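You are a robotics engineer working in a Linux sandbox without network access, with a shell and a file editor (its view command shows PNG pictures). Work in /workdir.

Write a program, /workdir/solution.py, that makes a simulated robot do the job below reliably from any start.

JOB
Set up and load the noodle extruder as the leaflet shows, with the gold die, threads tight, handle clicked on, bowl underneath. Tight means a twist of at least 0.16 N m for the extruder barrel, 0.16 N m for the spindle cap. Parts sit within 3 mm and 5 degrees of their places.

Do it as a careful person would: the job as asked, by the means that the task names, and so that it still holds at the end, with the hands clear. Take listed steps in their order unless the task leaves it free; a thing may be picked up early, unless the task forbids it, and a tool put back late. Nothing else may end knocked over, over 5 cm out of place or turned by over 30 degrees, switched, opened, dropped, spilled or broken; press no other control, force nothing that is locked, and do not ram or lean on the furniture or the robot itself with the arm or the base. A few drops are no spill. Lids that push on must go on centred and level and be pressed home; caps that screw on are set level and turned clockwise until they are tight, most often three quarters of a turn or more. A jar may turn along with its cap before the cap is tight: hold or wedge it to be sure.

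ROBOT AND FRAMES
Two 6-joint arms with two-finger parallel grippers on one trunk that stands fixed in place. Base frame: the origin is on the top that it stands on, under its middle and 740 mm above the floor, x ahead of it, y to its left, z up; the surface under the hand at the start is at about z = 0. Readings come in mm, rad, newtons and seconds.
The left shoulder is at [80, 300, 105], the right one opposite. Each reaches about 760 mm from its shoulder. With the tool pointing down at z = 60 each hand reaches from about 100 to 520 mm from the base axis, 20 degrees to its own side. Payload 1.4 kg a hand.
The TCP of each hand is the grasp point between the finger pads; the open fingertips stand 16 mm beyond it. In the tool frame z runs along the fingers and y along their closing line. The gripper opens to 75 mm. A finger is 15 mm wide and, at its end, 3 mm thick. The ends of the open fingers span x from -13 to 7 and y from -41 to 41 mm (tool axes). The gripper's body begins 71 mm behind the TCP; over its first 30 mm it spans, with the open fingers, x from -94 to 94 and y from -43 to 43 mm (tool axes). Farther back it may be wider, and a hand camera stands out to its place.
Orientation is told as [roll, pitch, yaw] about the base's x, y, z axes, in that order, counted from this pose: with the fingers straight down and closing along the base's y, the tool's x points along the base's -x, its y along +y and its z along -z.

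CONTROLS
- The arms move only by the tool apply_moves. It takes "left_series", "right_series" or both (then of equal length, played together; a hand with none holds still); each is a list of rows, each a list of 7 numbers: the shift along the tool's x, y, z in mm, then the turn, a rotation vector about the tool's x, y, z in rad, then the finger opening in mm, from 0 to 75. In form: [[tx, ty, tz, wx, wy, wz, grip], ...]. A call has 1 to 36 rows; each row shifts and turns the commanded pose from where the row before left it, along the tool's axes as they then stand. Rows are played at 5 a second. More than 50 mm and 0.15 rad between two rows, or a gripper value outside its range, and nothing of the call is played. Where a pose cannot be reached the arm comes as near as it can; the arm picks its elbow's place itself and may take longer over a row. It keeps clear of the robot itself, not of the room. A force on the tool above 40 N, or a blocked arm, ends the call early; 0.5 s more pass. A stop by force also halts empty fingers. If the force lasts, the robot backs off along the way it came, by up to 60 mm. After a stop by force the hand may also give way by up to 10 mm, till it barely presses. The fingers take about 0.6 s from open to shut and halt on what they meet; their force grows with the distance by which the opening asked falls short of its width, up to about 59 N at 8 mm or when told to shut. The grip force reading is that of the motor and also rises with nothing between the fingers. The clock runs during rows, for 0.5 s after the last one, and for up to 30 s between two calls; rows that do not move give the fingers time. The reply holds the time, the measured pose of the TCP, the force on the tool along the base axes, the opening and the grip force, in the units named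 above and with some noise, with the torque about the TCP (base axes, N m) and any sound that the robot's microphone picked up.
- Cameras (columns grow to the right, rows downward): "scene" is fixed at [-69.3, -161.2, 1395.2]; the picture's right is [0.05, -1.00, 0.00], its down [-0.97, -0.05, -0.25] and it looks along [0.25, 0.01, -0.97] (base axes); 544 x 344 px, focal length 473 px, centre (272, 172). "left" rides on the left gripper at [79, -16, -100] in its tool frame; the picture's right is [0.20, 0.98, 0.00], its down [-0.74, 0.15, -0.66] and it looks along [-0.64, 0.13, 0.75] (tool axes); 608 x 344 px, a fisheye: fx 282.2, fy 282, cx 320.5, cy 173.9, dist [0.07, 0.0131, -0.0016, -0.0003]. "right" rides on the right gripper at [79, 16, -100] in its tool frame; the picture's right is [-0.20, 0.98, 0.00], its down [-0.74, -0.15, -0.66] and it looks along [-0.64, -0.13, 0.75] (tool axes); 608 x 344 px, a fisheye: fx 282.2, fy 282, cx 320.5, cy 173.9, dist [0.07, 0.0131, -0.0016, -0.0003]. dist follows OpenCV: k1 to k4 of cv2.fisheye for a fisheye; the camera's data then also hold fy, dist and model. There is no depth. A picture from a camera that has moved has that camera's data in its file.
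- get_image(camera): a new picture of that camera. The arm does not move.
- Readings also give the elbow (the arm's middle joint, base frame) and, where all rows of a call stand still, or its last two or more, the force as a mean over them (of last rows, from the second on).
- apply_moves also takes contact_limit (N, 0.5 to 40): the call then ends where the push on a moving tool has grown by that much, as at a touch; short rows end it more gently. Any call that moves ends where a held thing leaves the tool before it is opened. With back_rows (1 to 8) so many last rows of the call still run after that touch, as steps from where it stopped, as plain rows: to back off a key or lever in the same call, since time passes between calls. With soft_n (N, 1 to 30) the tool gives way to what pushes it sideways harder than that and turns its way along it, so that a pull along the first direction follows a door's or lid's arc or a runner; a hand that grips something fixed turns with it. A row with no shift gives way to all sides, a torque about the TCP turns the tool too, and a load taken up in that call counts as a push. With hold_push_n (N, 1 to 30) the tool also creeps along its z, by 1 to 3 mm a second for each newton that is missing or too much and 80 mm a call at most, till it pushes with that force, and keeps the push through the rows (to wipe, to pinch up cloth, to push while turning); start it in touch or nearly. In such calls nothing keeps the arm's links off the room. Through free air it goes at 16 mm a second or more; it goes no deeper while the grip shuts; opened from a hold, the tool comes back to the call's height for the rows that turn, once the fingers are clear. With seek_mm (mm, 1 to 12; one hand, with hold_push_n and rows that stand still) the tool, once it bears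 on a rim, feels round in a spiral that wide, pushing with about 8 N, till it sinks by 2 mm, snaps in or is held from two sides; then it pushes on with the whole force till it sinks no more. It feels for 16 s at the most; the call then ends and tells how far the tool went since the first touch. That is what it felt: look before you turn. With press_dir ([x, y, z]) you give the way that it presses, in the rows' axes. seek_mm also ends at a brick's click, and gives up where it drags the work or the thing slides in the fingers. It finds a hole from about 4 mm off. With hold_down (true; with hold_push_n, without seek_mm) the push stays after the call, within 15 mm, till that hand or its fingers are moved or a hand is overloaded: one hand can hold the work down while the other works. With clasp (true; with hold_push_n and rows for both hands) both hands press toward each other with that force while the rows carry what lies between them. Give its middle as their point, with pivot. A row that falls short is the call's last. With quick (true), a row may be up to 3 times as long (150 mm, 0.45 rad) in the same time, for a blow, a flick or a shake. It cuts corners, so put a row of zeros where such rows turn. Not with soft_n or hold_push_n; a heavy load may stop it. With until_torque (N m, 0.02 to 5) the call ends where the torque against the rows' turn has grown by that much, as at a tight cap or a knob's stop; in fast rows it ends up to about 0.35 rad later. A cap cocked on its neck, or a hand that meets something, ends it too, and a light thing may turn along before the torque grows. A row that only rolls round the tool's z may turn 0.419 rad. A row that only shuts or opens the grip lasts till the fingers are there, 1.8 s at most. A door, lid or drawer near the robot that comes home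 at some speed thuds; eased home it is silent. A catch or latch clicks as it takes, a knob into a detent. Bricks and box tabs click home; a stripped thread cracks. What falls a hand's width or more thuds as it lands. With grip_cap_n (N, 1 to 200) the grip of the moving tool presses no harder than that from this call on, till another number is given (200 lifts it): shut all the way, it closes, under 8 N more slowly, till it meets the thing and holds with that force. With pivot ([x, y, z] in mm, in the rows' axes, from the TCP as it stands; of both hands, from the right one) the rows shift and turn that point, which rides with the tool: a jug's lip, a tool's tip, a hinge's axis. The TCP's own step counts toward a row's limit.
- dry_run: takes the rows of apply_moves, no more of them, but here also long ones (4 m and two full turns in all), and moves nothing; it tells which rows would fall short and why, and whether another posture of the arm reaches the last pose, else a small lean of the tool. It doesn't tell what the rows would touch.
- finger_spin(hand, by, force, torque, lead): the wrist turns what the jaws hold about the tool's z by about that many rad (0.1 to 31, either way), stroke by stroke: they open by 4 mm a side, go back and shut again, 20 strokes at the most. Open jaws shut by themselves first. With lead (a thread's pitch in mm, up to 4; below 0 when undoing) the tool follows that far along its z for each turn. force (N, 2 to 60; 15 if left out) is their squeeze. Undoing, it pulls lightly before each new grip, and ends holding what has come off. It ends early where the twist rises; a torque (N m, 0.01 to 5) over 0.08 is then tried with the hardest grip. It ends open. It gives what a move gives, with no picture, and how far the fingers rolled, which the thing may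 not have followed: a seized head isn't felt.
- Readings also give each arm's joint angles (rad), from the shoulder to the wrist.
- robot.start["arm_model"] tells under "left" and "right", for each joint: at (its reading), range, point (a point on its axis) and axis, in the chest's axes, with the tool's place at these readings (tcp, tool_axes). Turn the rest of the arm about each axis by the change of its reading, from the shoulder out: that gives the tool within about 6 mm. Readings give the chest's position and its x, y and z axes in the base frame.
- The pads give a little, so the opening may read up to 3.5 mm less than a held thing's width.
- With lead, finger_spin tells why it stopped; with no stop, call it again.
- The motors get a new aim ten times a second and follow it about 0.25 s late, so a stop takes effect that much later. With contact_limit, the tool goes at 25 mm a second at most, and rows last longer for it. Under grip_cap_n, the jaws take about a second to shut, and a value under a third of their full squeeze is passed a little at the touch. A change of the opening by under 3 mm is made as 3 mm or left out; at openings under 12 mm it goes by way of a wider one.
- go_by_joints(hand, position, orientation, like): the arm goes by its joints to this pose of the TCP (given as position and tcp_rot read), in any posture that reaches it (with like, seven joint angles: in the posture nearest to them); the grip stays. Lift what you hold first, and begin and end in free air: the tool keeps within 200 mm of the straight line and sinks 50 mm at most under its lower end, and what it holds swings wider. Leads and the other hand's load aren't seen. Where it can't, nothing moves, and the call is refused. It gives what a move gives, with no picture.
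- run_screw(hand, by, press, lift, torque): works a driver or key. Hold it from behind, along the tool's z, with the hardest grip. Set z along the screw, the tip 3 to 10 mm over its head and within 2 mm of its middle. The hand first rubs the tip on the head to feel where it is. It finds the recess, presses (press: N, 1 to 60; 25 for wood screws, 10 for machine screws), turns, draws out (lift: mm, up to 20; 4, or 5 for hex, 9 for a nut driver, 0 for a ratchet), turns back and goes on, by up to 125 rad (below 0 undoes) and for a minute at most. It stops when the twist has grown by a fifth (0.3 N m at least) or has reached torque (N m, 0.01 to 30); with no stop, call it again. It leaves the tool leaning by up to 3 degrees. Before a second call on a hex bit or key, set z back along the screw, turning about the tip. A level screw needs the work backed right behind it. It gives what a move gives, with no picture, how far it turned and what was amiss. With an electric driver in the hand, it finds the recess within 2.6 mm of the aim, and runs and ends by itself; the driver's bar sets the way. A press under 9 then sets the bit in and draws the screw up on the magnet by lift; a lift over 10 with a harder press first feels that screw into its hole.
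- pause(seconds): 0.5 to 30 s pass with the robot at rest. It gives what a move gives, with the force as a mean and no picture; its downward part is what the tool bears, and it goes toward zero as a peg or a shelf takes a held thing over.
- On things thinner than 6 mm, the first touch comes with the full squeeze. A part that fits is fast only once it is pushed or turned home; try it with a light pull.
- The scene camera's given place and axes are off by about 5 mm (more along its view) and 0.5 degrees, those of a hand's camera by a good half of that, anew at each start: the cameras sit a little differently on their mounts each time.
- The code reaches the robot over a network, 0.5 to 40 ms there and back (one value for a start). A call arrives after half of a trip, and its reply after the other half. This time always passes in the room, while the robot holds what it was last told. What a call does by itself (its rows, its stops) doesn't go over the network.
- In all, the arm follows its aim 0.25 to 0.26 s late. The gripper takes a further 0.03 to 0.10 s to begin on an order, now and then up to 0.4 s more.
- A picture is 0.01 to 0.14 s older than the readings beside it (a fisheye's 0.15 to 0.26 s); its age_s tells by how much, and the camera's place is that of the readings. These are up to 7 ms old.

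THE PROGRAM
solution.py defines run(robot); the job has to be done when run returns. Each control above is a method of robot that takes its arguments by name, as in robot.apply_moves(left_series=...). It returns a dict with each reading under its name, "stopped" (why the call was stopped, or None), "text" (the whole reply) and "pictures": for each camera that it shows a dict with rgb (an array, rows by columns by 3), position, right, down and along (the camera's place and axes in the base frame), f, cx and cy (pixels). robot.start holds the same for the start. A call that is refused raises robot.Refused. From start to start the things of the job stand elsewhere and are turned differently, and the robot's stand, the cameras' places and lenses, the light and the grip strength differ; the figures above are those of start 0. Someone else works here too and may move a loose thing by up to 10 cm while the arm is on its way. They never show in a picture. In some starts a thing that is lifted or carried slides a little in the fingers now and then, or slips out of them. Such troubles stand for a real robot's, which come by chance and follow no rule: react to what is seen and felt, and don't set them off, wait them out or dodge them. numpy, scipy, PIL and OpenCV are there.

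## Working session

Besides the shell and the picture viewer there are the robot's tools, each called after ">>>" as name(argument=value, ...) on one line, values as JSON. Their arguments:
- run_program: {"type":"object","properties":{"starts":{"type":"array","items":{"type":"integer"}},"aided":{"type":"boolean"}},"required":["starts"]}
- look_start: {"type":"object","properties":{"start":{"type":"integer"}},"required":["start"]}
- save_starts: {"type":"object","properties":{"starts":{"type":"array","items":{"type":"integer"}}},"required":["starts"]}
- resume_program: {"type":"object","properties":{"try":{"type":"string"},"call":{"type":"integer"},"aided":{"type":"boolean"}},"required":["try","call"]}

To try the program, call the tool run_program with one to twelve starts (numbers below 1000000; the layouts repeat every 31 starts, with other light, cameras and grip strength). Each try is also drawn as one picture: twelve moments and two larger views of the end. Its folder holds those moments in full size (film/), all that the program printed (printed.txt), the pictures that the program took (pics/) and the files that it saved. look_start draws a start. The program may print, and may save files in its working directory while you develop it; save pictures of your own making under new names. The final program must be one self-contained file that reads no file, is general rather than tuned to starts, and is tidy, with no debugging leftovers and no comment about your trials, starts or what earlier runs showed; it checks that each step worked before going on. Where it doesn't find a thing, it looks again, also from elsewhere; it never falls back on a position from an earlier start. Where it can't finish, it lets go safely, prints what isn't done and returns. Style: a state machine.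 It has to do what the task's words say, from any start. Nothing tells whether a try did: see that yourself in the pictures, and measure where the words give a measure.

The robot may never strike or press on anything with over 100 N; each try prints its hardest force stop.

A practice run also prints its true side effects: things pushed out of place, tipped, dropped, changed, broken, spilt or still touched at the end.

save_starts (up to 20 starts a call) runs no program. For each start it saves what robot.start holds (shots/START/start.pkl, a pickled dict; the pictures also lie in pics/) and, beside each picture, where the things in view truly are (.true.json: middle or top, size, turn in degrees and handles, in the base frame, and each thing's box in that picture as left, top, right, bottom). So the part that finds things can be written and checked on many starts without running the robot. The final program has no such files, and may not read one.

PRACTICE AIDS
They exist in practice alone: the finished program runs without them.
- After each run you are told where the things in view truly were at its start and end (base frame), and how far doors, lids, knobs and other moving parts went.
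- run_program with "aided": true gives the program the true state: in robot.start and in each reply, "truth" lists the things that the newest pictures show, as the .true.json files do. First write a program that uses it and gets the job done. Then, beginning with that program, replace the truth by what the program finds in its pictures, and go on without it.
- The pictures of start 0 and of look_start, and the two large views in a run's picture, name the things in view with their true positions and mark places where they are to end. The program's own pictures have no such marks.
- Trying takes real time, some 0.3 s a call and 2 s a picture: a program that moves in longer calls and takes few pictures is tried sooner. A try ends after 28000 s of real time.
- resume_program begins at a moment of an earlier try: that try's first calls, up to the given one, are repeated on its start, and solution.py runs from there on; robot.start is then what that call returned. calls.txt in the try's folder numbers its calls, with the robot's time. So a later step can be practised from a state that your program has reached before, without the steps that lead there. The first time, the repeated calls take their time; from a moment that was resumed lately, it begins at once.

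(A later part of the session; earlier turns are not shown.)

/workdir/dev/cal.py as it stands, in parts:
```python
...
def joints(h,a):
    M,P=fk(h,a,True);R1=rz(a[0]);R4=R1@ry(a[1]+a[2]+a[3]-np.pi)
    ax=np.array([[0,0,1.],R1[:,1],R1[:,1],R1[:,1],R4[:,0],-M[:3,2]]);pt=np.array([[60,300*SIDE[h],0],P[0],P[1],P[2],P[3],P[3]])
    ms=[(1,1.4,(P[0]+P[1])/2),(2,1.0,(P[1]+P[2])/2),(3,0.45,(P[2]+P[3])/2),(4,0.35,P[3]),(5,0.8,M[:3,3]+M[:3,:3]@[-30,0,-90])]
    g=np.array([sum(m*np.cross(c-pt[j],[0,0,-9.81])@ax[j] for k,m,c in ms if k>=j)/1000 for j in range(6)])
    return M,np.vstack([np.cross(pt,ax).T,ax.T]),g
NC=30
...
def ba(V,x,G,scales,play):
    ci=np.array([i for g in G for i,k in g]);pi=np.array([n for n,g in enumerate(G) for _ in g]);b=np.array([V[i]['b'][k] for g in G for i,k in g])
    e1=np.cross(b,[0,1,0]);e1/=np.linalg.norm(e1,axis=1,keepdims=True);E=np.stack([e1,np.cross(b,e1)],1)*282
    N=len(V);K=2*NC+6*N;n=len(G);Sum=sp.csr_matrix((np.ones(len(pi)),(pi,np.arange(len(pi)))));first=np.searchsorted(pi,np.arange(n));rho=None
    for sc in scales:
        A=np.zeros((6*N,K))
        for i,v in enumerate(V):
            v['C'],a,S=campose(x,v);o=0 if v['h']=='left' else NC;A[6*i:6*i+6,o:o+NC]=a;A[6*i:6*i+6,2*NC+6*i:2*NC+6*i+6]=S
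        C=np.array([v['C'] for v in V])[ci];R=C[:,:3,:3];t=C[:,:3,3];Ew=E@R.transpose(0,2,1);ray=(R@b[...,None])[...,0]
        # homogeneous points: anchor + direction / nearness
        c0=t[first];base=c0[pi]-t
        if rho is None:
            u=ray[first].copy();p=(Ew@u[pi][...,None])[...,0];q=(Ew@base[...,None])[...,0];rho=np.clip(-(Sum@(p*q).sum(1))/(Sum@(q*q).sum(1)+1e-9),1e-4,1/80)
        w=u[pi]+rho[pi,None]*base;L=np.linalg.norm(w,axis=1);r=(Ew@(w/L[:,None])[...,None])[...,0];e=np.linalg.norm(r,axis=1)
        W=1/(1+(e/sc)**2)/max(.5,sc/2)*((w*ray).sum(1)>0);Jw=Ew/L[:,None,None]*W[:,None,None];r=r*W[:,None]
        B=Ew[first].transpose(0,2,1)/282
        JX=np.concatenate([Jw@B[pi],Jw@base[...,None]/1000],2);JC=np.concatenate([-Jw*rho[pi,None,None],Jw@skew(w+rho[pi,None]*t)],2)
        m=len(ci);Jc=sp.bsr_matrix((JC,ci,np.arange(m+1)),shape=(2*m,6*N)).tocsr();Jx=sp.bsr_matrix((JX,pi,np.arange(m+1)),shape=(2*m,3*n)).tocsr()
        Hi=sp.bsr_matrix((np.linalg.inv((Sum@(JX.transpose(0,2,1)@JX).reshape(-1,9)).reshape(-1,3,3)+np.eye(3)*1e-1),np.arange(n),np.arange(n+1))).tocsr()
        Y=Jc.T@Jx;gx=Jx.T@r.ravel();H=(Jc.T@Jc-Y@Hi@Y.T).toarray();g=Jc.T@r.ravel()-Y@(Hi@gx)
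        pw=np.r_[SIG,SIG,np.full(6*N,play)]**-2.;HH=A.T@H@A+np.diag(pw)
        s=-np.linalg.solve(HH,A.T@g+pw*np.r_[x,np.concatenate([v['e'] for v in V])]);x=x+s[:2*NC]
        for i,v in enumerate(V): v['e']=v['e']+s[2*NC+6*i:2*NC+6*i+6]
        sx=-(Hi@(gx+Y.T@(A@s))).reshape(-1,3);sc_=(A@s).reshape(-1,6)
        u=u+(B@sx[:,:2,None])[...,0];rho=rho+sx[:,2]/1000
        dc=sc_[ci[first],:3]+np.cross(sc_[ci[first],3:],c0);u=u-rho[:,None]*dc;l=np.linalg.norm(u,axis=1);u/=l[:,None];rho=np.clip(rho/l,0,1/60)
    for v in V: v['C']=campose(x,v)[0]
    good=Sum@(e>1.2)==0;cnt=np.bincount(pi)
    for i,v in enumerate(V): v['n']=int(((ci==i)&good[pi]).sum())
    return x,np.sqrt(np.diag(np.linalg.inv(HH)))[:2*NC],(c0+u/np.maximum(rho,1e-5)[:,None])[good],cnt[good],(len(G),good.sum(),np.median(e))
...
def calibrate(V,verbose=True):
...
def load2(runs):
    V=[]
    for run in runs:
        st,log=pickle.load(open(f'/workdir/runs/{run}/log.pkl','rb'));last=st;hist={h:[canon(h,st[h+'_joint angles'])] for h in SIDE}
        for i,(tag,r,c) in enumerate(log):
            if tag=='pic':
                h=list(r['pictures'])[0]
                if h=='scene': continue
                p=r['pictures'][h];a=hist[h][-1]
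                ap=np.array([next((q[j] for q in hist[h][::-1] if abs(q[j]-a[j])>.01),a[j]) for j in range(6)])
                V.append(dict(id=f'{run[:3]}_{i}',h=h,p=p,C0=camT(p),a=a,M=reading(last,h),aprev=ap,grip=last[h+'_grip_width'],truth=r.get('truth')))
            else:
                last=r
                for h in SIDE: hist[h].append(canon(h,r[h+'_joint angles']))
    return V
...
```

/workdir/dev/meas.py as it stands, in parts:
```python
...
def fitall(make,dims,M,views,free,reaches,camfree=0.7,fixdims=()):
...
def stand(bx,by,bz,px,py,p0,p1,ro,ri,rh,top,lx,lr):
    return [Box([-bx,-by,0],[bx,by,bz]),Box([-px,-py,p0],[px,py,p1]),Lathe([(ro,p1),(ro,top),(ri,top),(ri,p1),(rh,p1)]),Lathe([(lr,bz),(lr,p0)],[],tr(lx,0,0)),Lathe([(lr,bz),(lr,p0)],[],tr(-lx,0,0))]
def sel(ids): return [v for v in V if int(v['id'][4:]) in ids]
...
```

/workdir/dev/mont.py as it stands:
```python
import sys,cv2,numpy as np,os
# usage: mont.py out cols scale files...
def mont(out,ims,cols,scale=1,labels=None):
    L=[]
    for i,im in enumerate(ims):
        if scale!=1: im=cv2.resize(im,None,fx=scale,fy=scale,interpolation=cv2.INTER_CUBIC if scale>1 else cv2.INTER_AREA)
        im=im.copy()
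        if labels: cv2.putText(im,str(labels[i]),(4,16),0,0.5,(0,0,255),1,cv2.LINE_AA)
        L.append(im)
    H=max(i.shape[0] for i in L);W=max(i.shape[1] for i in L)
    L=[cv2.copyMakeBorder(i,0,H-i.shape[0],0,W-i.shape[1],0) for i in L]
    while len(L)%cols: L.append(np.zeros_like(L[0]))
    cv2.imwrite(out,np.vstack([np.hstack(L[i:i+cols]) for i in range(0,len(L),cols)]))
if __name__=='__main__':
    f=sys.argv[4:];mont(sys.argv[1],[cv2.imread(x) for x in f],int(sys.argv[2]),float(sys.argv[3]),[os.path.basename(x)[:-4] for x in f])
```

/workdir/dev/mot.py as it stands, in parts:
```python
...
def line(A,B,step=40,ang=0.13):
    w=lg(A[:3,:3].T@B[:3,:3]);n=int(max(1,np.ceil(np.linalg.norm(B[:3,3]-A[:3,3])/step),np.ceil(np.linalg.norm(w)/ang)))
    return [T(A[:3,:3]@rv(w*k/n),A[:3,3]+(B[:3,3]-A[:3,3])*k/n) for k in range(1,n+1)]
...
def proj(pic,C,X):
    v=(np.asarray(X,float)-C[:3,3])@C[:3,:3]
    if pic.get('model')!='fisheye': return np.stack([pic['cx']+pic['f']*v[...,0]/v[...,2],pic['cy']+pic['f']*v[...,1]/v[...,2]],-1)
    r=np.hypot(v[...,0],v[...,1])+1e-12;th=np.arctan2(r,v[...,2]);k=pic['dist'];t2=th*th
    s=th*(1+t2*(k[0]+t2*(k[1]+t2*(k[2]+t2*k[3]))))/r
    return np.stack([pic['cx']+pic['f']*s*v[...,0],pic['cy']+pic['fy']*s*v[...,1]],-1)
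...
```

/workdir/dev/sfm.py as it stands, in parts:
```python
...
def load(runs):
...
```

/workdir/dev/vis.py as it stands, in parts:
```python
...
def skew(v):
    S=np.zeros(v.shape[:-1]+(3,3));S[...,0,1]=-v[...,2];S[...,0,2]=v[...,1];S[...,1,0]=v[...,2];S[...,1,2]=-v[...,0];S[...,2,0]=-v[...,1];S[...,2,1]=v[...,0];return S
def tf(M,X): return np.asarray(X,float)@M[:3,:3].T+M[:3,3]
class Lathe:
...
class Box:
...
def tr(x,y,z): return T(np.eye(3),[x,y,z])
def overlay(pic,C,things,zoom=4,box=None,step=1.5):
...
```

```bash
cd /workdir; cat > dev/m2.py <<'EOF'
from meas import *
vs=sel([7,12,17,22,27,32,37,42,103,108,113,118,123,128,133,138])
def top(px,py,p0,p1,ro,ri,rh,top,lx,lr): return stand(90,70,12,px,py,p0,p1,ro,ri,rh,top,lx,lr)[1:3]
d=dict(px=80,py=34,p0=76,p1=81.5,ro=26.4,ri=23,rh=18,top=93,lx=70,lr=5)
M,d=fitall(top,d,T(rz(np.radians(-90)),[303,-29,0]),vs,[1,1,1,0,0,1],[8,8,6,6,4,4,3,3,3,2,2],fixdims=['top','lx','lr'],camfree=.1)
M,d=fitall(top,d,M,vs,[1,1,1,1,1,1],[3,3,3,2,2,2,2],fixdims=['top','lx','lr'],camfree=.2)
def base(bx,by,bz): return [Box([-bx,-by,0],[bx,by,bz])]
M2,d2=fitall(base,dict(bx=89.5,by=69.5,bz=14),M@tr(0,-5,0),vs,[1,1,1,0,0,1],[6,4,3,3,3,2,2,2,2],camfree=.01)
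print(inv(M)@M2)
pickle.dump((V,M),open('/workdir/dev/m1.pkl','wb'))
def board(bx,by,bz): return [Box([-bx,-by,0],[bx,by,bz])]
for c,y in (([309,247,0],-95),([300,-345,0],-90)):
    Mb,_=fitall(board,dict(bx=165,by=65,bz=8),T(rz(np.radians(y+1)),np.add(c,[0,4,1])),V,[1,1,1,0,0,1],[10,8,6,4,3,3,3,2,2,2,2],camfree=.01)
mont('/workdir/view/a.png',[overlay(v['p'],v['C'],[(top(**d),M),(base(**d2),M2)],500,step=2.5) for v in sel([7,27,103,123,42,133])],3)
EOF
export OMP_NUM_THREADS=1 OPENBLAS_NUM_THREADS=1; time python3 dev/m2.py
```

```text
pos [303.77  -29.335  -1.362] axis [0. 0. 1.] x [ 0.01 -1.    0.  ] rms 0.40618252521412246 {'px': 79.61, 'py': 33.78, 'p0': 76.08, 'p1': 81.45, 'ro': 26.31, 'ri': 22.85, 'rh': 17.76, 'top': 93.0, 'lx': 70.0, 'lr': 5.0}
pos [302.422 -29.647  -1.349] axis [0.017 0.003 1.   ] x [ 0.01  -1.     0.003] rms 0.35052648591684327 {'px': 79.61, 'py': 33.83, 'p0': 76.03, 'p1': 81.39, 'ro': 26.35, 'ri': 22.84, 'rh': 17.71, 'top': 93.0, 'lx': 70.0, 'lr': 5.0}
pos [297.577 -29.425   6.009] axis [0.017 0.003 1.   ] x [ 0.01  -1.     0.003] rms 0.31043486634021694 {'bx': 89.28, 'by': 69.27, 'bz': 8.23}
[[ 1.    -0.    -0.    -0.248]
 [ 0.     1.    -0.    -4.964]
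 [ 0.     0.     1.     7.277]
 [ 0.     0.     0.     1.   ]]
pos [299.706 250.89    0.789] axis [0. 0. 1.] x [-0.068 -0.998  0.   ] rms 0.41424018441288246 {'bx': 163.98, 'by': 64.4, 'bz': 5.46}
pos [ 303.914 -339.253    1.163] axis [ 0. -0.  1.] x [ 0.021 -1.    -0.   ] rms 0.35701479180515033 {'bx': 164.18, 'by': 64.34, 'bz': 6.07}
real	0m26.572s
user	0m25.793s
sys	0m0.767s
```

View /workdir/view/a.png

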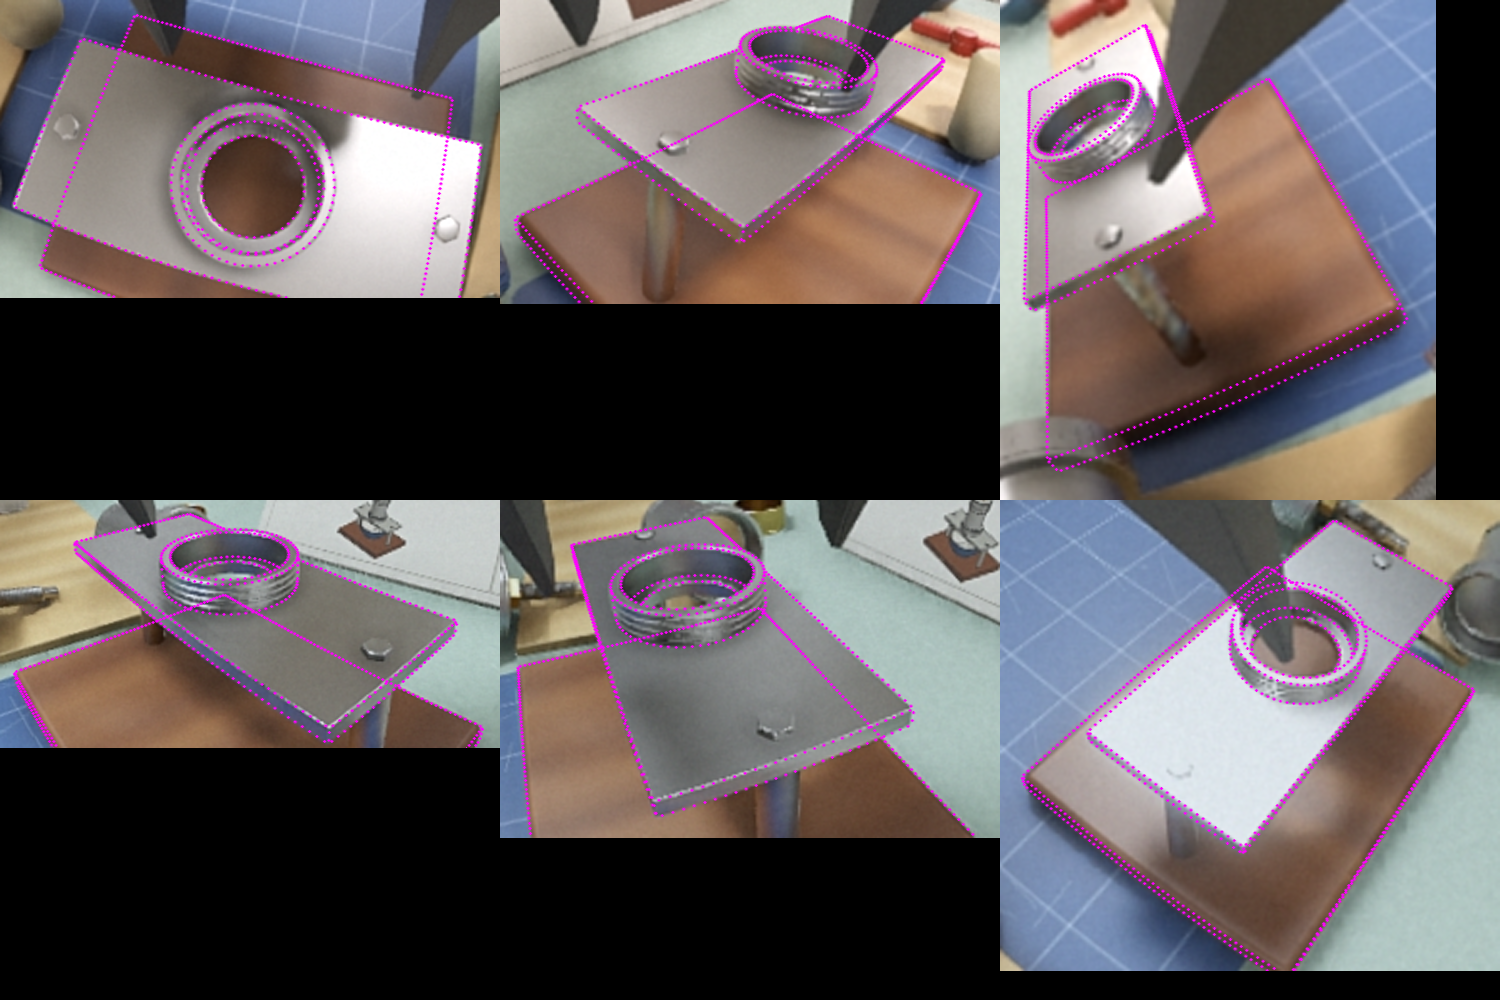

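```bash
cd /workdir; cat > dev/cal2.py <<'EOF'
import cal
from cal import *
cal.NC=NC=46
def campose(x,v):
    h=v['h'];p=x[:NC] if h=='left' else x[NC:]
    if 'g' not in v: v['g']=joints(h,v['a'])[2];v['e']=np.zeros(6)
    g=v['g'];sg=np.tanh(g/0.08);dr=v['dir']*(np.abs(g)<0.15)
    a=v['a']+p[:6]+p[12:18]*(g-[0,6,5.5,0,0,0])+p[18:24]*sg*[0,0,0,1,1,1]+p[24:30]*dr+v['e']
    M,S,_=joints(h,a);P=fk(h,a,True)[1];u=[(P[i+1]-P[i])/np.linalg.norm(P[i+1]-P[i]) for i in range(3)]+[rz(a[0])[:,1]]
    M=M.copy();M[:3,3]+=p[35:39]@np.array(u)
    C=M@CAM[h]@T(rv(p[9:12]),p[6:9]);b0=np.array([60,300*SIDE[h],0]);Rb=rv([p[33],p[34],0]);C=T(Rb,b0-Rb@b0+p[30:33])@C;R=C[:3,:3]
    A=np.zeros((6,NC));A[:,:6]=S;A[:3,6:9]=R;A[3:,9:12]=R;A[:3,9:12]=skew(C[:3,3])@R;A[:,12:18]=S*(g-[0,6,5.5,0,0,0]);A[:,18:24]=S*sg*[0,0,0,1,1,1];A[:,24:30]=S*dr
    A[:3,30:33]=np.eye(3);A[3:5,33:35]=np.eye(2);A[:3,33:35]=skew(b0)[:,:2];A[:3,35:39]=np.array(u).T
    return C,A,S
cal.campose=campose
V=load2(['004_start0','005_start0'])
S0=cal.SIG
for name,ex in [('none',[1e-4]*16),('base',[5]*3+[d(1)]*2+[1e-4]*11),('links',[1e-4]*5+[3]*4+[1e-4]*7),('both',[5]*3+[d(1)]*2+[3]*4+[1e-4]*7)]:
    cal.SIG=np.r_[S0,ex];print(name);x,X,cnt=calibrate(V)
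    for o in (0,NC): print('  base',x[o+30:o+33],np.degrees(x[o+33:o+35]),'links',x[o+35:o+39])
    print('  play sd',np.degrees(np.std([v['e'] for v in V],0)))
    if name=='base': pickle.dump((V,X,x),open('/workdir/dev/sfm0b.pkl','wb'))
EOF
export OMP_NUM_THREADS=1 OPENBLAS_NUM_THREADS=1; time python3 dev/cal2.py | awk 'NR%9!=4 && NR%9!=6'; python3 dev/m2.py
```

```text
none
(3791, np.int64(2942), np.float64(0.20898159789683118)) 4.36781907081604 1.4845366477966309
 off [ 1.54  0.17  0.94  1.42 -1.   -0.43] cam [-2.7  2.3 -5. ] [-0.2  -0.12  0.16] flex [ 0.03  0.05  0.13  0.02 -0.02] play [ 0.09  0.1  -0.08] dir [-0.02  0.    0.    0.03 -0.04 -0.01]
 off [ 1.49  0.45 -0.57 -0.62 -1.12 -2.46] cam [ 0.2 -1.3 -5. ] [-0.24 -0.1   0.07] flex [ 0.05  0.06  0.43  0.09 -0.01] play [ 0.09  0.24 -0.03] dir [-0.    0.    0.    0.15  0.01  0.06]
  base [ 0.  0. -0.] [-0.001 -0.001] links [-0. -0. -0.  0.]
  base [ 0. -0. -0.] [0.001 0.002] links [-0. -0. -0. -0.]
  play sd [0.086 0.059 0.089 0.061 0.076 0.058]
base
(3786, np.int64(2732), np.float64(0.31906751413091705)) 0.00037860870361328125 1.501466989517212
 off [-0.53  0.46  0.92  1.46 -1.1  -0.39] cam [-2.8  1.9 -5.1] [-0.24 -0.04  0.12] flex [ 0.04  0.06  0.17  0.18 -0.  ] play [ 0.08  0.16 -0.01] dir [-0.03  0.    0.    0.03 -0.02 -0.  ]
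 off [-0.33  0.52 -0.42 -0.98 -1.14 -2.68] cam [-0.1 -1.6 -5.1] [-0.22 -0.08  0.01] flex [ 0.04  0.03  0.27  0.2  -0.01] play [ 0.12  0.19 -0.06] dir [0.01 0.   0.   0.1  0.02 0.03]
  base [ 39.386  -9.907 -20.619] [0.777 7.676] links [-0.  0. -0. -0.]
  base [ 15.891 -13.39  -26.584] [0.712 8.221] links [-0. -0. -0. -0.]
  play sd [0.076 0.037 0.047 0.048 0.045 0.046]
links
(3787, np.int64(2946), np.float64(0.2076163802816815)) 0.0004608631134033203 1.542280912399292
 off [ 1.47  0.2   1.1   1.29 -0.97 -0.4 ] cam [-2.8  2.3 -4.4] [-0.21 -0.11  0.16] flex [ 0.06  0.06  0.21  0.06 -0.02] play [ 0.08  0.1  -0.08] dir [-0.01  0.    0.    0.05 -0.03 -0.01]
 off [ 1.61  0.67 -0.43 -0.85 -1.1  -2.58] cam [ 0.3 -0.8 -5.1] [-0.25 -0.12  0.08] flex [ 0.07  0.03  0.32  0.17 -0.01] play [ 0.04  0.24 -0.05] dir [-0.01  0.    0.    0.06  0.01  0.05]
  base [ 0. -0. -0.] [ 0.    -0.001] links [-2.132 -0.121 -1.554 -0.047]
  base [ 0. -0. -0.] [-0.     0.002] links [-2.307 -0.996 -1.476 -0.371]
  play sd [0.084 0.056 0.069 0.05  0.075 0.05 ]
both
(3787, np.int64(2753), np.float64(0.3129010617061465)) 0.0003273487091064453 1.4940314292907715
 off [-0.58  0.38  1.    1.44 -1.12 -0.46] cam [-3.1  2.7 -4. ] [-0.23 -0.01  0.08] flex [ 0.04  0.01  0.18  0.16 -0.  ] play [ 0.08  0.16 -0.01] dir [-0.01  0.    0.    0.04 -0.02 -0.01]
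 off [-0.38  0.45 -0.19 -1.11 -1.14 -2.58] cam [ 0.4 -0.  -4.6] [-0.22 -0.16  0.1 ] flex [ 0.06  0.02  0.26  0.21 -0.01] play [ 0.09  0.18 -0.07] dir [0.01 0.   0.   0.06 0.02 0.03]
  base [ 39.77  -13.213 -21.529] [0.902 7.817] links [-3.201 -1.684 -2.615  0.101]
  base [ 16.71  -9.92 -26.61] [0.809 8.34 ] links [-4.424 -2.758 -1.722 -0.458]
  play sd [0.078 0.034 0.046 0.041 0.044 0.046]
pos [302.986 -28.412  -0.276] axis [ 0. -0.  1.] x [-0.015 -1.    -0.   ] rms 0.43040554390285884 {'px': 80.25, 'py': 33.71, 'p0': 76.55, 'p1': 81.82, 'ro': 26.46, 'ri': 23.05, 'rh': 18.01, 'top': 93.0, 'lx': 70.0, 'lr': 5.0}
pos [302.492 -28.249  -0.59 ] axis [ 0.004 -0.     1.   ] x [-0.014 -1.    -0.   ] rms 0.39305335577473516 {'px': 80.39, 'py': 33.42, 'p0': 77.11, 'p1': 82.18, 'ro': 26.62, 'ri': 23.16, 'rh': 18.07, 'top': 93.0, 'lx': 70.0, 'lr': 5.0}
pos [297.527 -29.428  -1.625] axis [ 0.004 -0.     1.   ] x [-0.007 -1.    -0.   ] rms 0.4152285663204112 {'bx': 89.05, 'by': 69.01, 'bz': 15.41}
[[ 1.    -0.007 -0.     1.249]
 [ 0.007  1.     0.    -4.945]
 [ 0.    -0.     1.    -1.053]
 [ 0.     0.     0.     1.   ]]
pos [308.778 251.242   0.009] axis [ 0. -0.  1.] x [-0.071 -0.997 -0.   ] rms 0.4319611981095507 {'bx': 165.16, 'by': 65.2, 'bz': 8.16}
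pos [ 301.079 -341.937   -0.931] axis [ 0. -0.  1.] x [ 0.016 -1.    -0.   ] rms 0.39399393346720085 {'bx': 164.71, 'by': 64.25, 'bz': 9.07}
real	0m10.784s
user	0m11.214s
sys	0m0.482s
```

```bash
cd /workdir; python3 - <<'EOF'
import re
s=open('dev/cal2.py').read()
s=s.replace("C=T(Rb,b0-Rb@b0+p[30:33])@C;R=C[:3,:3]","B=T(Rb,b0-Rb@b0+p[30:33]);C=B@C;R=C[:3,:3];w=Rb@S[3:];S=np.vstack([Rb@S[:3]+skew(B[:3,3])@w,w])")
s=s.replace("skew(b0)[:,:2]","skew(b0+p[30:33])[:,:2]")
s=s[:s.index("V=load2")]+'''
cal.SIG=np.r_[cal.SIG,[5]*3+[d(1)]*2+[1e-4]*11]
if __name__=='__main__':
    V=load2(['004_start0','005_start0','006_start0'])[:44]
    x,X,cnt=calibrate(V)
    for o in (0,NC): print('  base',x[o+30:o+33],np.degrees(x[o+33:o+35]),'links',x[o+35:o+39])
    print('  play sd',np.degrees(np.std([v['e'] for v in V],0)))
    pickle.dump((V,X,x),open('/workdir/dev/sfm0b.pkl','wb'))
'''
open('dev/cal2.py','w').write(s)
s=open('dev/cal.py').read()
s=s.replace("np.eye(3)*1e-1","np.eye(3)*1e-4")
open('dev/cal.py','w').write(s)
EOF
export OMP_NUM_THREADS=1 OPENBLAS_NUM_THREADS=1; time python3 dev/cal2.py; python3 dev/m2.py
```

```text
(3786, np.int64(1098), np.float64(2.94908086929404)) 4.02260947227478 1.4272594451904297
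 off [ 1.36  0.4   0.95  1.46 -1.06 -0.31] cam [-2.7  2.  -4.9] [-0.24 -0.12  0.15] flex [0.04 0.03 0.17 0.13 0.  ] play [ 0.09  0.14 -0.  ] dir [-0.01  0.    0.    0.02 -0.02 -0.  ]
 off [0.61 0.16 0.32 0.29 0.11 0.47] cam [1.  0.6 0.6] [0.05 0.3  0.35] flex [0.02 0.09 0.14 0.27 0.3 ] play [0.11 0.07 0.09] dir [0.03 0.2  0.2  0.09 0.03 0.04]
 off [ 1.6   0.65 -0.7  -0.83 -1.13 -2.65] cam [ 0.3 -1.5 -4.8] [-0.19 -0.15  0.05] flex [ 0.04  0.01  0.31  0.22 -0.02] play [ 0.12  0.17 -0.08] dir [0.02 0.   0.   0.06 0.02 0.03]
 off [0.61 0.18 0.43 0.42 0.09 0.46] cam [1.1 0.7 0.7] [0.06 0.3  0.34] flex [0.02 0.09 0.19 0.24 0.3 ] play [0.11 0.08 0.13] dir [0.04 0.2  0.2  0.15 0.05 0.04]
  base [ 1.92   2.162 -3.328] [0.057 0.419] links [-0.  0. -0. -0.]
  base [-1.408 -1.885 -3.987] [-0.026  0.889] links [-0.  0. -0. -0.]
  play sd [0.062 0.026 0.027 0.03  0.033 0.042]
pos [304.612 -28.759  -2.394] axis [-0. -0.  1.] x [ 0.009 -1.    -0.   ] rms 0.4442495790258162 {'px': 80.06, 'py': 33.74, 'p0': 75.17, 'p1': 81.18, 'ro': 26.07, 'ri': 23.49, 'rh': 18.06, 'top': 93.0, 'lx': 70.0, 'lr': 5.0}
pos [303.643 -28.753  -2.396] axis [ 0.013 -0.001  1.   ] x [ 0.011 -1.    -0.001] rms 0.4138916058694357 {'px': 79.99, 'py': 33.75, 'p0': 74.71, 'p1': 80.24, 'ro': 25.8, 'ri': 24.09, 'rh': 18.09, 'top': 93.0, 'lx': 70.0, 'lr': 5.0}
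pos [297.72  -29.095  -1.72 ] axis [ 0.013 -0.001  1.   ] x [ 0.008 -1.    -0.001] rms 0.42104129692111436 {'bx': 89.77, 'by': 69.2, 'bz': 9.56}
[[ 1.     0.002  0.     0.278]
 [-0.002  1.    -0.    -5.935]
 [-0.     0.     1.     0.598]
 [ 0.     0.     0.     1.   ]]
pos [303.236 253.309  -1.497] axis [-0.  0.  1.] x [-0.062 -0.998  0.   ] rms 0.464262509241255 {'bx': 165.54, 'by': 66.37, 'bz': 6.3}
pos [ 303.627 -340.104   -6.466] axis [ 0. -0.  1.] x [ 0.019 -1.    -0.   ] rms 0.3899562514152024 {'bx': 164.81, 'by': 64.61, 'bz': 4.51}
real	0m5.829s
user	0m6.309s
sys	0m0.390s
```

```bash
cd /workdir; python3 - <<'EOF'
s=open('dev/cal.py').read()
s=s.replace("Jw=Ew/L[:,None,None]*W[:,None,None]","Jw=(Ew-r[...,None]*(w/L[:,None])[:,None])/L[:,None,None]*W[:,None,None]")
s=s.replace("W=1/(1+(e/sc)**2)/max","W=(1+(e/sc)**2)**-.75/max")
s=s.replace("rho=np.clip(rho/l,0,1/60)","rho=np.clip(rho/l,-1e-3,1/60)").replace("np.eye(3)*1e-4","np.eye(3)*1e-2")
open('dev/cal.py','w').write(s)
EOF
export OMP_NUM_THREADS=1 OPENBLAS_NUM_THREADS=1; time python3 dev/cal2.py; python3 dev/m2.py
```

```text
(3791, np.int64(3031), np.float64(0.22257523561211948)) 4.195504426956177 1.4446558952331543
 off [ 1.38  0.43  0.82  1.6  -1.11 -0.34] cam [-2.6  2.2 -5.2] [-0.24 -0.09  0.17] flex [0.04 0.06 0.12 0.16 0.  ] play [0.1  0.17 0.01] dir [-0.03  0.    0.    0.05 -0.02  0.  ]
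 off [0.61 0.09 0.16 0.16 0.08 0.46] cam [1.  0.3 0.3] [0.04 0.3  0.34] flex [0.01 0.08 0.11 0.25 0.3 ] play [0.09 0.06 0.08] dir [0.03 0.2  0.2  0.08 0.03 0.03]
 off [ 1.57  0.54 -0.74 -0.7  -1.14 -2.6 ] cam [ 0.2 -1.3 -5.6] [-0.22 -0.14  0.05] flex [ 0.05  0.04  0.28  0.2  -0.01] play [ 0.09  0.18 -0.05] dir [0.   0.   0.   0.09 0.04 0.05]
 off [0.61 0.09 0.2  0.21 0.07 0.46] cam [1.  0.3 0.3] [0.04 0.3  0.34] flex [0.02 0.08 0.15 0.22 0.3 ] play [0.09 0.08 0.11] dir [0.03 0.2  0.2  0.13 0.05 0.04]
  base [ 1.767  1.706 -0.117] [ 0.06 -0.28] links [-0.  0. -0. -0.]
  base [-1.768 -1.762  0.101] [-0.008  0.281] links [-0.  0. -0. -0.]
  play sd [0.082 0.044 0.054 0.053 0.044 0.051]
pos [303.519 -29.324  -2.201] axis [0. 0. 1.] x [ 0.009 -1.     0.   ] rms 0.4096407955810626 {'px': 80.0, 'py': 33.88, 'p0': 76.1, 'p1': 81.46, 'ro': 26.4, 'ri': 22.94, 'rh': 17.78, 'top': 93.0, 'lx': 70.0, 'lr': 5.0}
pos [302.081 -29.414  -2.172] axis [0.018 0.001 1.   ] x [ 0.009 -1.     0.001] rms 0.33950217045634357 {'px': 79.99, 'py': 33.96, 'p0': 76.01, 'p1': 81.39, 'ro': 26.48, 'ri': 22.93, 'rh': 17.75, 'top': 93.0, 'lx': 70.0, 'lr': 5.0}
pos [297.24  -29.291   4.917] axis [0.018 0.001 1.   ] x [ 0.009 -1.     0.001] rms 0.3175926356666927 {'bx': 89.66, 'by': 69.54, 'bz': 8.24}
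[[ 1.    -0.    -0.    -0.161]
 [ 0.     1.    -0.    -4.966]
 [ 0.     0.     1.     7.001]
 [ 0.     0.     0.     1.   ]]
pos [299.93  252.166   0.094] axis [0. 0. 1.] x [-0.069 -0.998  0.   ] rms 0.41738349309609424 {'bx': 164.58, 'by': 64.57, 'bz': 5.64}
pos [ 303.168 -340.231   -0.189] axis [ 0. -0.  1.] x [ 0.02 -1.   -0.  ] rms 0.3506207763534186 {'bx': 164.78, 'by': 64.75, 'bz': 5.73}
real	0m6.039s
user	0m6.608s
sys	0m0.331s
```

```bash
cd /workdir; cat > dev/m3.py <<'EOF'
from meas import *
import meas
V2,Ms=pickle.load(open('/workdir/dev/m1.pkl','rb'))
for v,w in zip(V,V2): v['C']=w['C']
# world alignment from the stand
Mt=T(rz(np.radians(-90.8)),[300,-34,0])@tr(0,5,0)
W=Mt@inv(Ms);print(W,np.degrees(lg(W[:3,:3])));pickle.dump(W,open('/workdir/dev/W0.pkl','wb'))
for v in V: v['C']=W@v['C']
def axpose(c,ax,h):
    z=np.array(ax,float);z/=np.linalg.norm(z);x=np.cross([0,1,.1],z);x/=np.linalg.norm(x);return T(np.c_[x,np.cross(z,x),z],np.array(c)-z*h/2)
def barrel(rc,hc,rb,ri,H,rci): return [Lathe([(rci,0),(rc,0),(rc,hc),(rb,hc),(rb,H),(ri,H),(ri,hc),(rci,hc),(rci,0)],[0,1,2,3,4,5])]
def cap(rc,hc,rn,hn,rs,hs,rt,H,rci): return [Lathe([(0,hc-3),(rci,hc-3),(rci,0),(rc,0),(rc,hc),(rn,hc),(rn,hn),(rs,hn),(rs,hs),(rt,hs),(rt,H),(0,H)],[2,3,4,6,10])]
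def die(r,ri,H,f): return [Lathe([(0,0),(r,0),(r,H),(ri,H),(ri,f),(0,f)])]
def piston(r,h,rk,H): return [Lathe([(0,0),(r,0),(r,h),(rk,h),(rk,H),(0,H)])]
def dough(r,H,c): return [Lathe([(0,0),(r-c,0),(r,c),(r,H-c),(r-c,H),(0,H)],[2,3])]
def bowl(r,H,r1,r2,r3,r4,rf): return [Lathe([(0,0),(rf,0),(r1,7),(r2,14),(r3,21),(r4,29),(r,H),(r-2,H),(r2,17),(0,6)],[1,6,7])]
def handle(rh,H,w,z0,z1,L): return [Lathe([(0,0),(rh,0),(rh,H),(0,H)]),Box([rh-2,-w,z0],[L,w,z1]),Box([-L,-w,z0],[2-rh,w,z1])]
out=[]
def near(c,dm): return [v for v in V if np.linalg.norm(v['C'][:3,3]-c)<dm and 20<proj(v['p'],v['C'],c)[0]<590 and 0<proj(v['p'],v['C'],c)[1]<260]
RS=[8,6,6,4,4,4,3,3,3,3,2.5,2.5,2,2,2]
for name,make,d,M,ids,fx in [
 ('barrel',barrel,dict(rc=30.5,hc=15,rb=25,ri=23,H=78,rci=27),axpose([355,121,36],[-.08,1,-.09],78),[47,52,57,62,133],['H']),
 ('cap',cap,dict(rc=29,hc=26,rn=10,hn=35,rs=5,hs=80,rt=4,H=92,rci=26),axpose([241,127,24],[.96,.08,-.26],92),[72,77,82,108,133],['H']),
 ('die',die,dict(r=22.5,ri=20.5,H=22,f=3),T(np.eye(3),[439,204,0]),[87,52,92,123,57],[]),
 ('piston',piston,dict(r=22,h=9,rk=7,H=24),T(np.eye(3),[346,-182,8]),[143,148,153,37,32],[]),
 ('dough',dough,dict(r=19,H=62,c=3),T(np.eye(3),[247,-182,8]),[27,22,32,37,153],['c']),
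 ('bowl',bowl,dict(r=50,H=37,r1=31,r2=39,r3=44,r4=48,rf=22),axpose([382,-480,23],[.15,-.1,1],37),[173,178,183,163,42],['H']),
 ('handle',handle,dict(rh=12,H=22,w=6.5,z0=9,z1=21,L=55),T(np.eye(3),[300,-351,8]),[158,163,168,173,37],[])]:
    print(name);c=tf(M,[0,0,d['H']/2]);vs=near(c,330)
    M,d=fitall(make,d,M,vs,[1,1,1,1,1,1],RS,fixdims=fx,camfree=.15);print('   centre',tf(M,[0,0,d['H']/2]),len(vs))
    out+=[overlay(v['p'],v['C'],[(make(**d),M)],300,step=3) for v in sel(ids)]
mont('/workdir/view/a.png',out[:20],5);mont('/workdir/view/b.png',out[20:],5)
EOF
export OMP_NUM_THREADS=1 OPENBLAS_NUM_THREADS=1; time python3 dev/m3.py
```

```text
[[ 1.     0.023 -0.018  3.682]
 [-0.023  1.    -0.     2.267]
 [ 0.018  0.001  1.    -3.207]
 [ 0.     0.     0.     1.   ]] [ 0.04  -1.026 -1.315]
barrel
pos [359.149  82.787  40.381] axis [-0.099  0.992 -0.082] x [ 0.866  0.045 -0.498] rms 0.3752659609676893 {'rc': 29.9, 'hc': 15.04, 'rb': 24.72, 'ri': 22.59, 'H': 78.0, 'rci': 27.42}
   centre [355.292 121.462  37.167] 10
cap
pos [198.634 120.351  35.02 ] axis [ 0.964  0.075 -0.254] x [ 0.226 -0.73   0.644] rms 0.4493251665712461 {'rc': 28.82, 'hc': 26.66, 'rn': 8.74, 'hn': 36.87, 'rs': 3.3, 'hs': 80.0, 'rt': 3.78, 'H': 92.0, 'rci': 26.06}
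   centre [242.994 123.809  23.347] 11
die
pos [439.206 203.674   1.563] axis [ 0.009 -0.     1.   ] x [-0.596 -0.803  0.005] rms 0.41862839961601833 {'r': 21.76, 'ri': 20.45, 'H': 20.13, 'f': 2.89}
   centre [439.296 203.673  11.627] 3
piston
pos [ 345.758 -181.903    9.536] axis [-0.023 -0.003  1.   ] x [0.968 0.249 0.023] rms 0.29379120181138996 {'r': 21.94, 'h': 8.74, 'rk': 7.53, 'H': 22.57}
   centre [ 345.496 -181.936   20.818] 7
dough
pos [ 246.786 -181.877    8.9  ] axis [-0.004 -0.001  1.   ] x [ 0.915 -0.404  0.003] rms 0.3091438506435875 {'r': 18.95, 'H': 60.66, 'c': 3.0}
   centre [ 246.666 -181.921   39.228] 7
bowl
pos [ 377.423 -479.859    5.063] axis [ 0.181 -0.082  0.98 ] x [-0.98   0.067  0.186] rms 0.46217893767607204 {'r': 49.12, 'H': 37.0, 'r1': 31.0, 'r2': 39.43, 'r3': 42.12, 'r4': 47.95, 'rf': 22.02}
   centre [ 380.766 -481.385   23.195] 3
handle
pos [ 299.213 -350.836    8.55 ] axis [0.004 0.007 1.   ] x [ 1.    -0.002 -0.004] rms 0.38033342835697287 {'rh': 11.69, 'H': 21.65, 'w': 6.31, 'z0': 7.59, 'z1': 17.57, 'L': 53.79}
   centre [ 299.252 -350.761   19.375] 5
real	0m7.533s
user	0m7.349s
sys	0m0.204s
```

View /workdir/view/a.png

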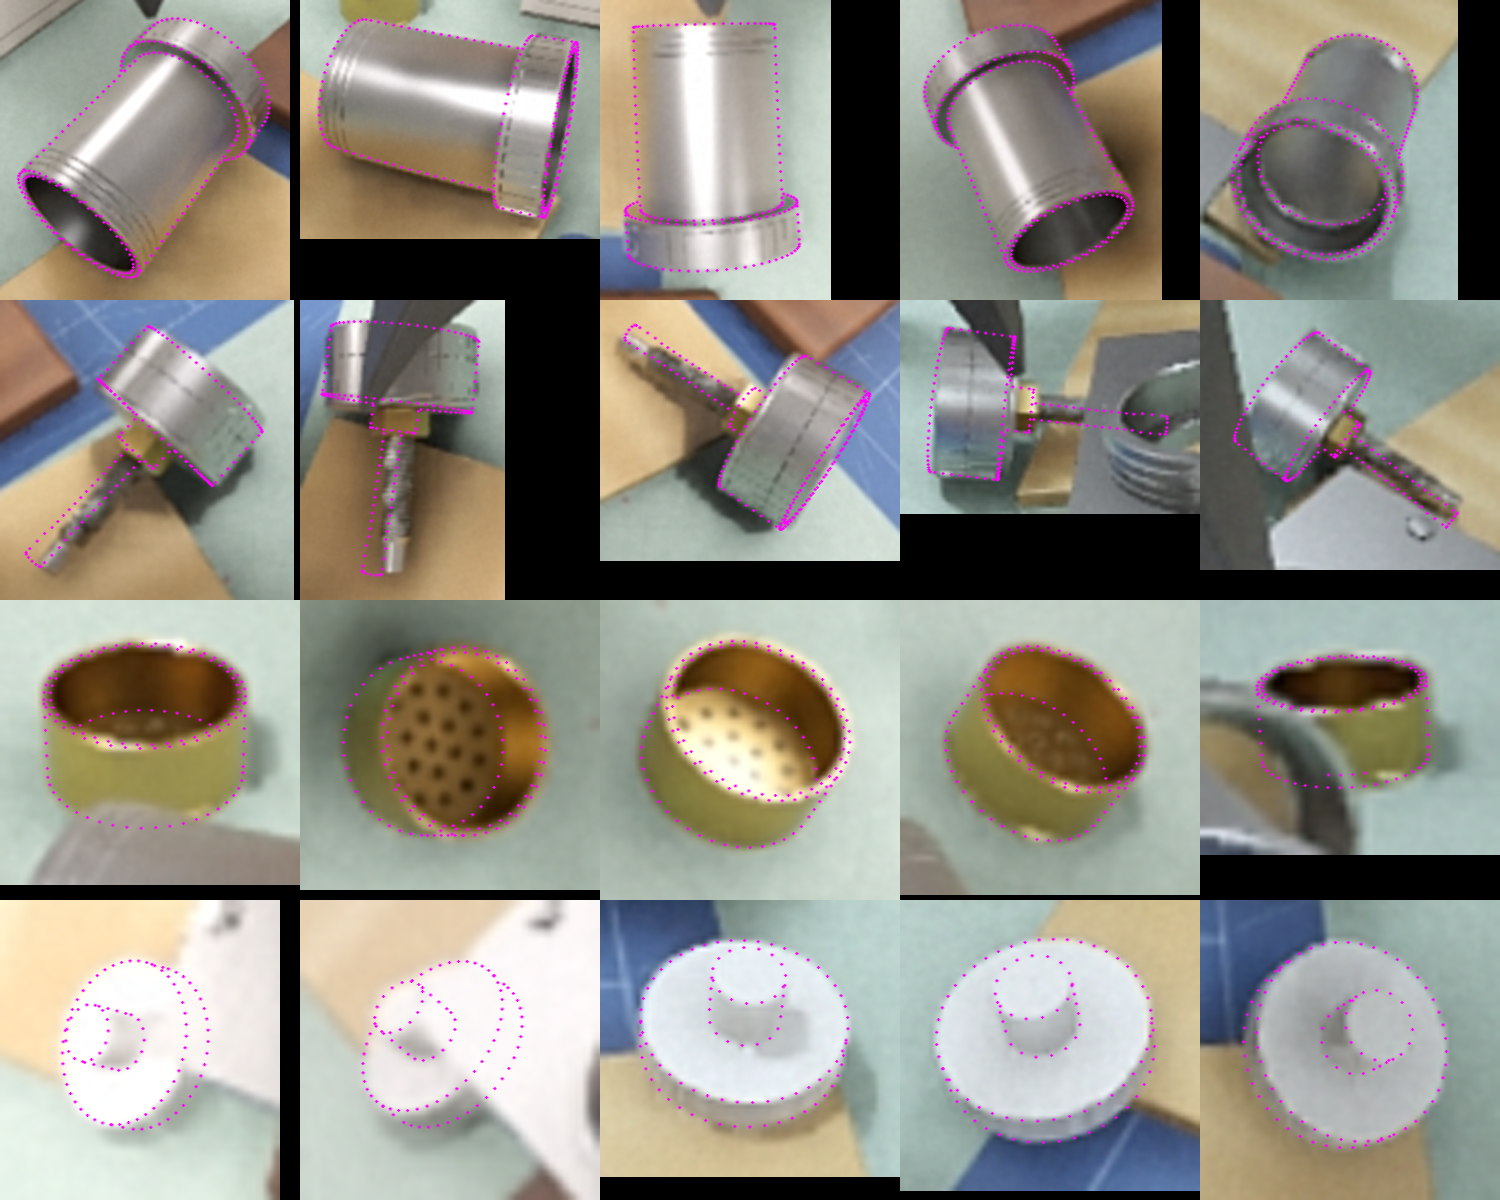

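View /workdir/view/b.png

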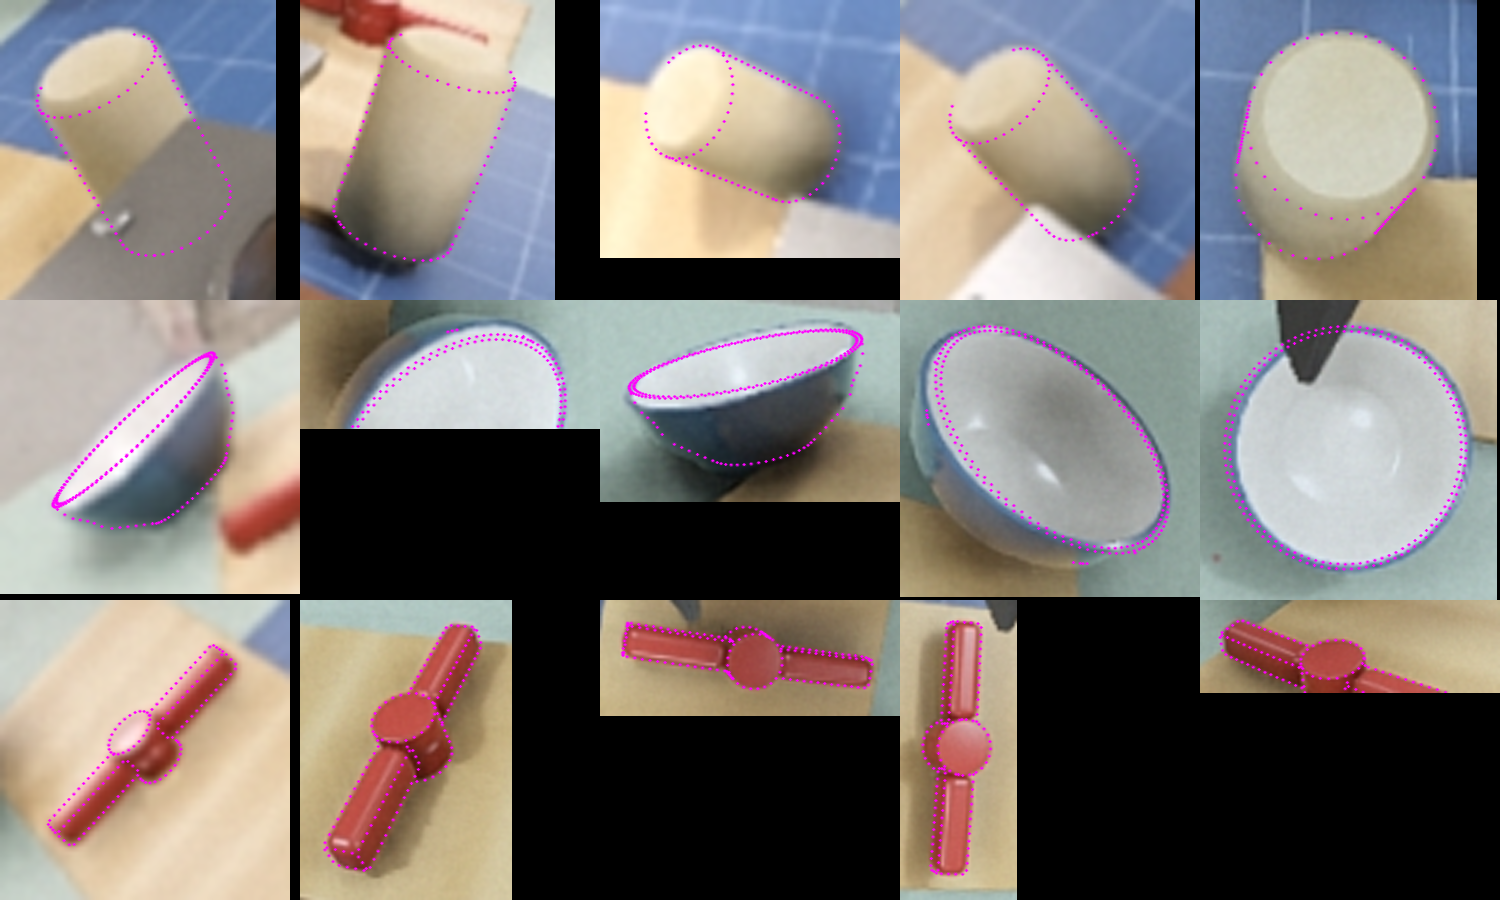

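```bash
cd /workdir; cat > dev/f1.py <<'EOF'
import sys;sys.path.insert(0,'/workdir/dev')
from cal import *
from mont import mont
V=[v for v in load2(['006_start0']) if v['h']=='left'][-8:]
print([v['grip'] for v in V])
def big(v,box,z):
    im=v['rgb'][box[1]:box[3],box[0]:box[2],::-1];im=(255*(im/255.)**.55).astype(np.uint8);im=cv2.resize(im,None,fx=z,fy=z,interpolation=cv2.INTER_CUBIC)
    for x in range((box[0]+19)//20*20,box[2],20):
        X=int((x-box[0]+.5)*z);cv2.line(im,(X,0),(X,8),(0,0,255));cv2.putText(im,str(x),(X-12,20),0,.35,(0,0,255))
    for y in range((box[1]+19)//20*20,box[3],20):
        Y=int((y-box[1]+.5)*z);cv2.line(im,(0,Y),(8,Y),(0,0,255));cv2.putText(im,str(y),(10,Y+4),0,.35,(0,0,255))
    return im
mont('/workdir/view/a.png',[big(V[-1]['p'],(120,100,520,344),2),big(V[3]['p'],(120,100,520,344),2)],2)
for h in SIDE:
    out=[]
    for s in range(31):
        p=pickle.load(open(f'/workdir/shots/{s}/start.pkl','rb'))['pictures'][h];g=p['rgb'].max(2)
        o=[]
        for (x,y) in ([(252,119),(399,145)] if h=='left' else [(249,151),(398,126)]):
            w=g[y-22:y+40,x-28:x+28]<95;n,l=cv2.connectedComponents(w.astype(np.uint8));k=np.bincount(l[-1][w[-1]]).argmax() if w[-1].any() else 0;yy,xx=np.nonzero(l==k);t=yy.min();o+=[xx[yy<=t+2].mean()+x-28,t+y-22]
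        out.append(o)
    out=np.array(out);print(h,out[0],np.median(out,0),1.48*np.median(abs(out-np.median(out,0)),0))
    p=V[0]['p'];print([proj(p,CAM[h],[x,y,16]).round(1) for y in (-38.5,38.5) for x in (0,)])
EOF
python3 dev/f1.py
```

```text
[0.0, 10.0, 20.0, 30.0, 40.0, 50.0, 60.0, 75.0]
left [250.294 119.    399.706 146.   ] [240.786 120.    397.429 148.   ] [5.603 2.96  3.594 2.96 ]
[array([243.1, 130.5]), array([391.4, 155.5])]
right [248.188 151.    398.333 126.   ] [242.25 149.   398.5  122.  ] [3.823 4.44  4.745 4.44 ]
[array([249.6, 155.5]), array([397.9, 130.5])]
```

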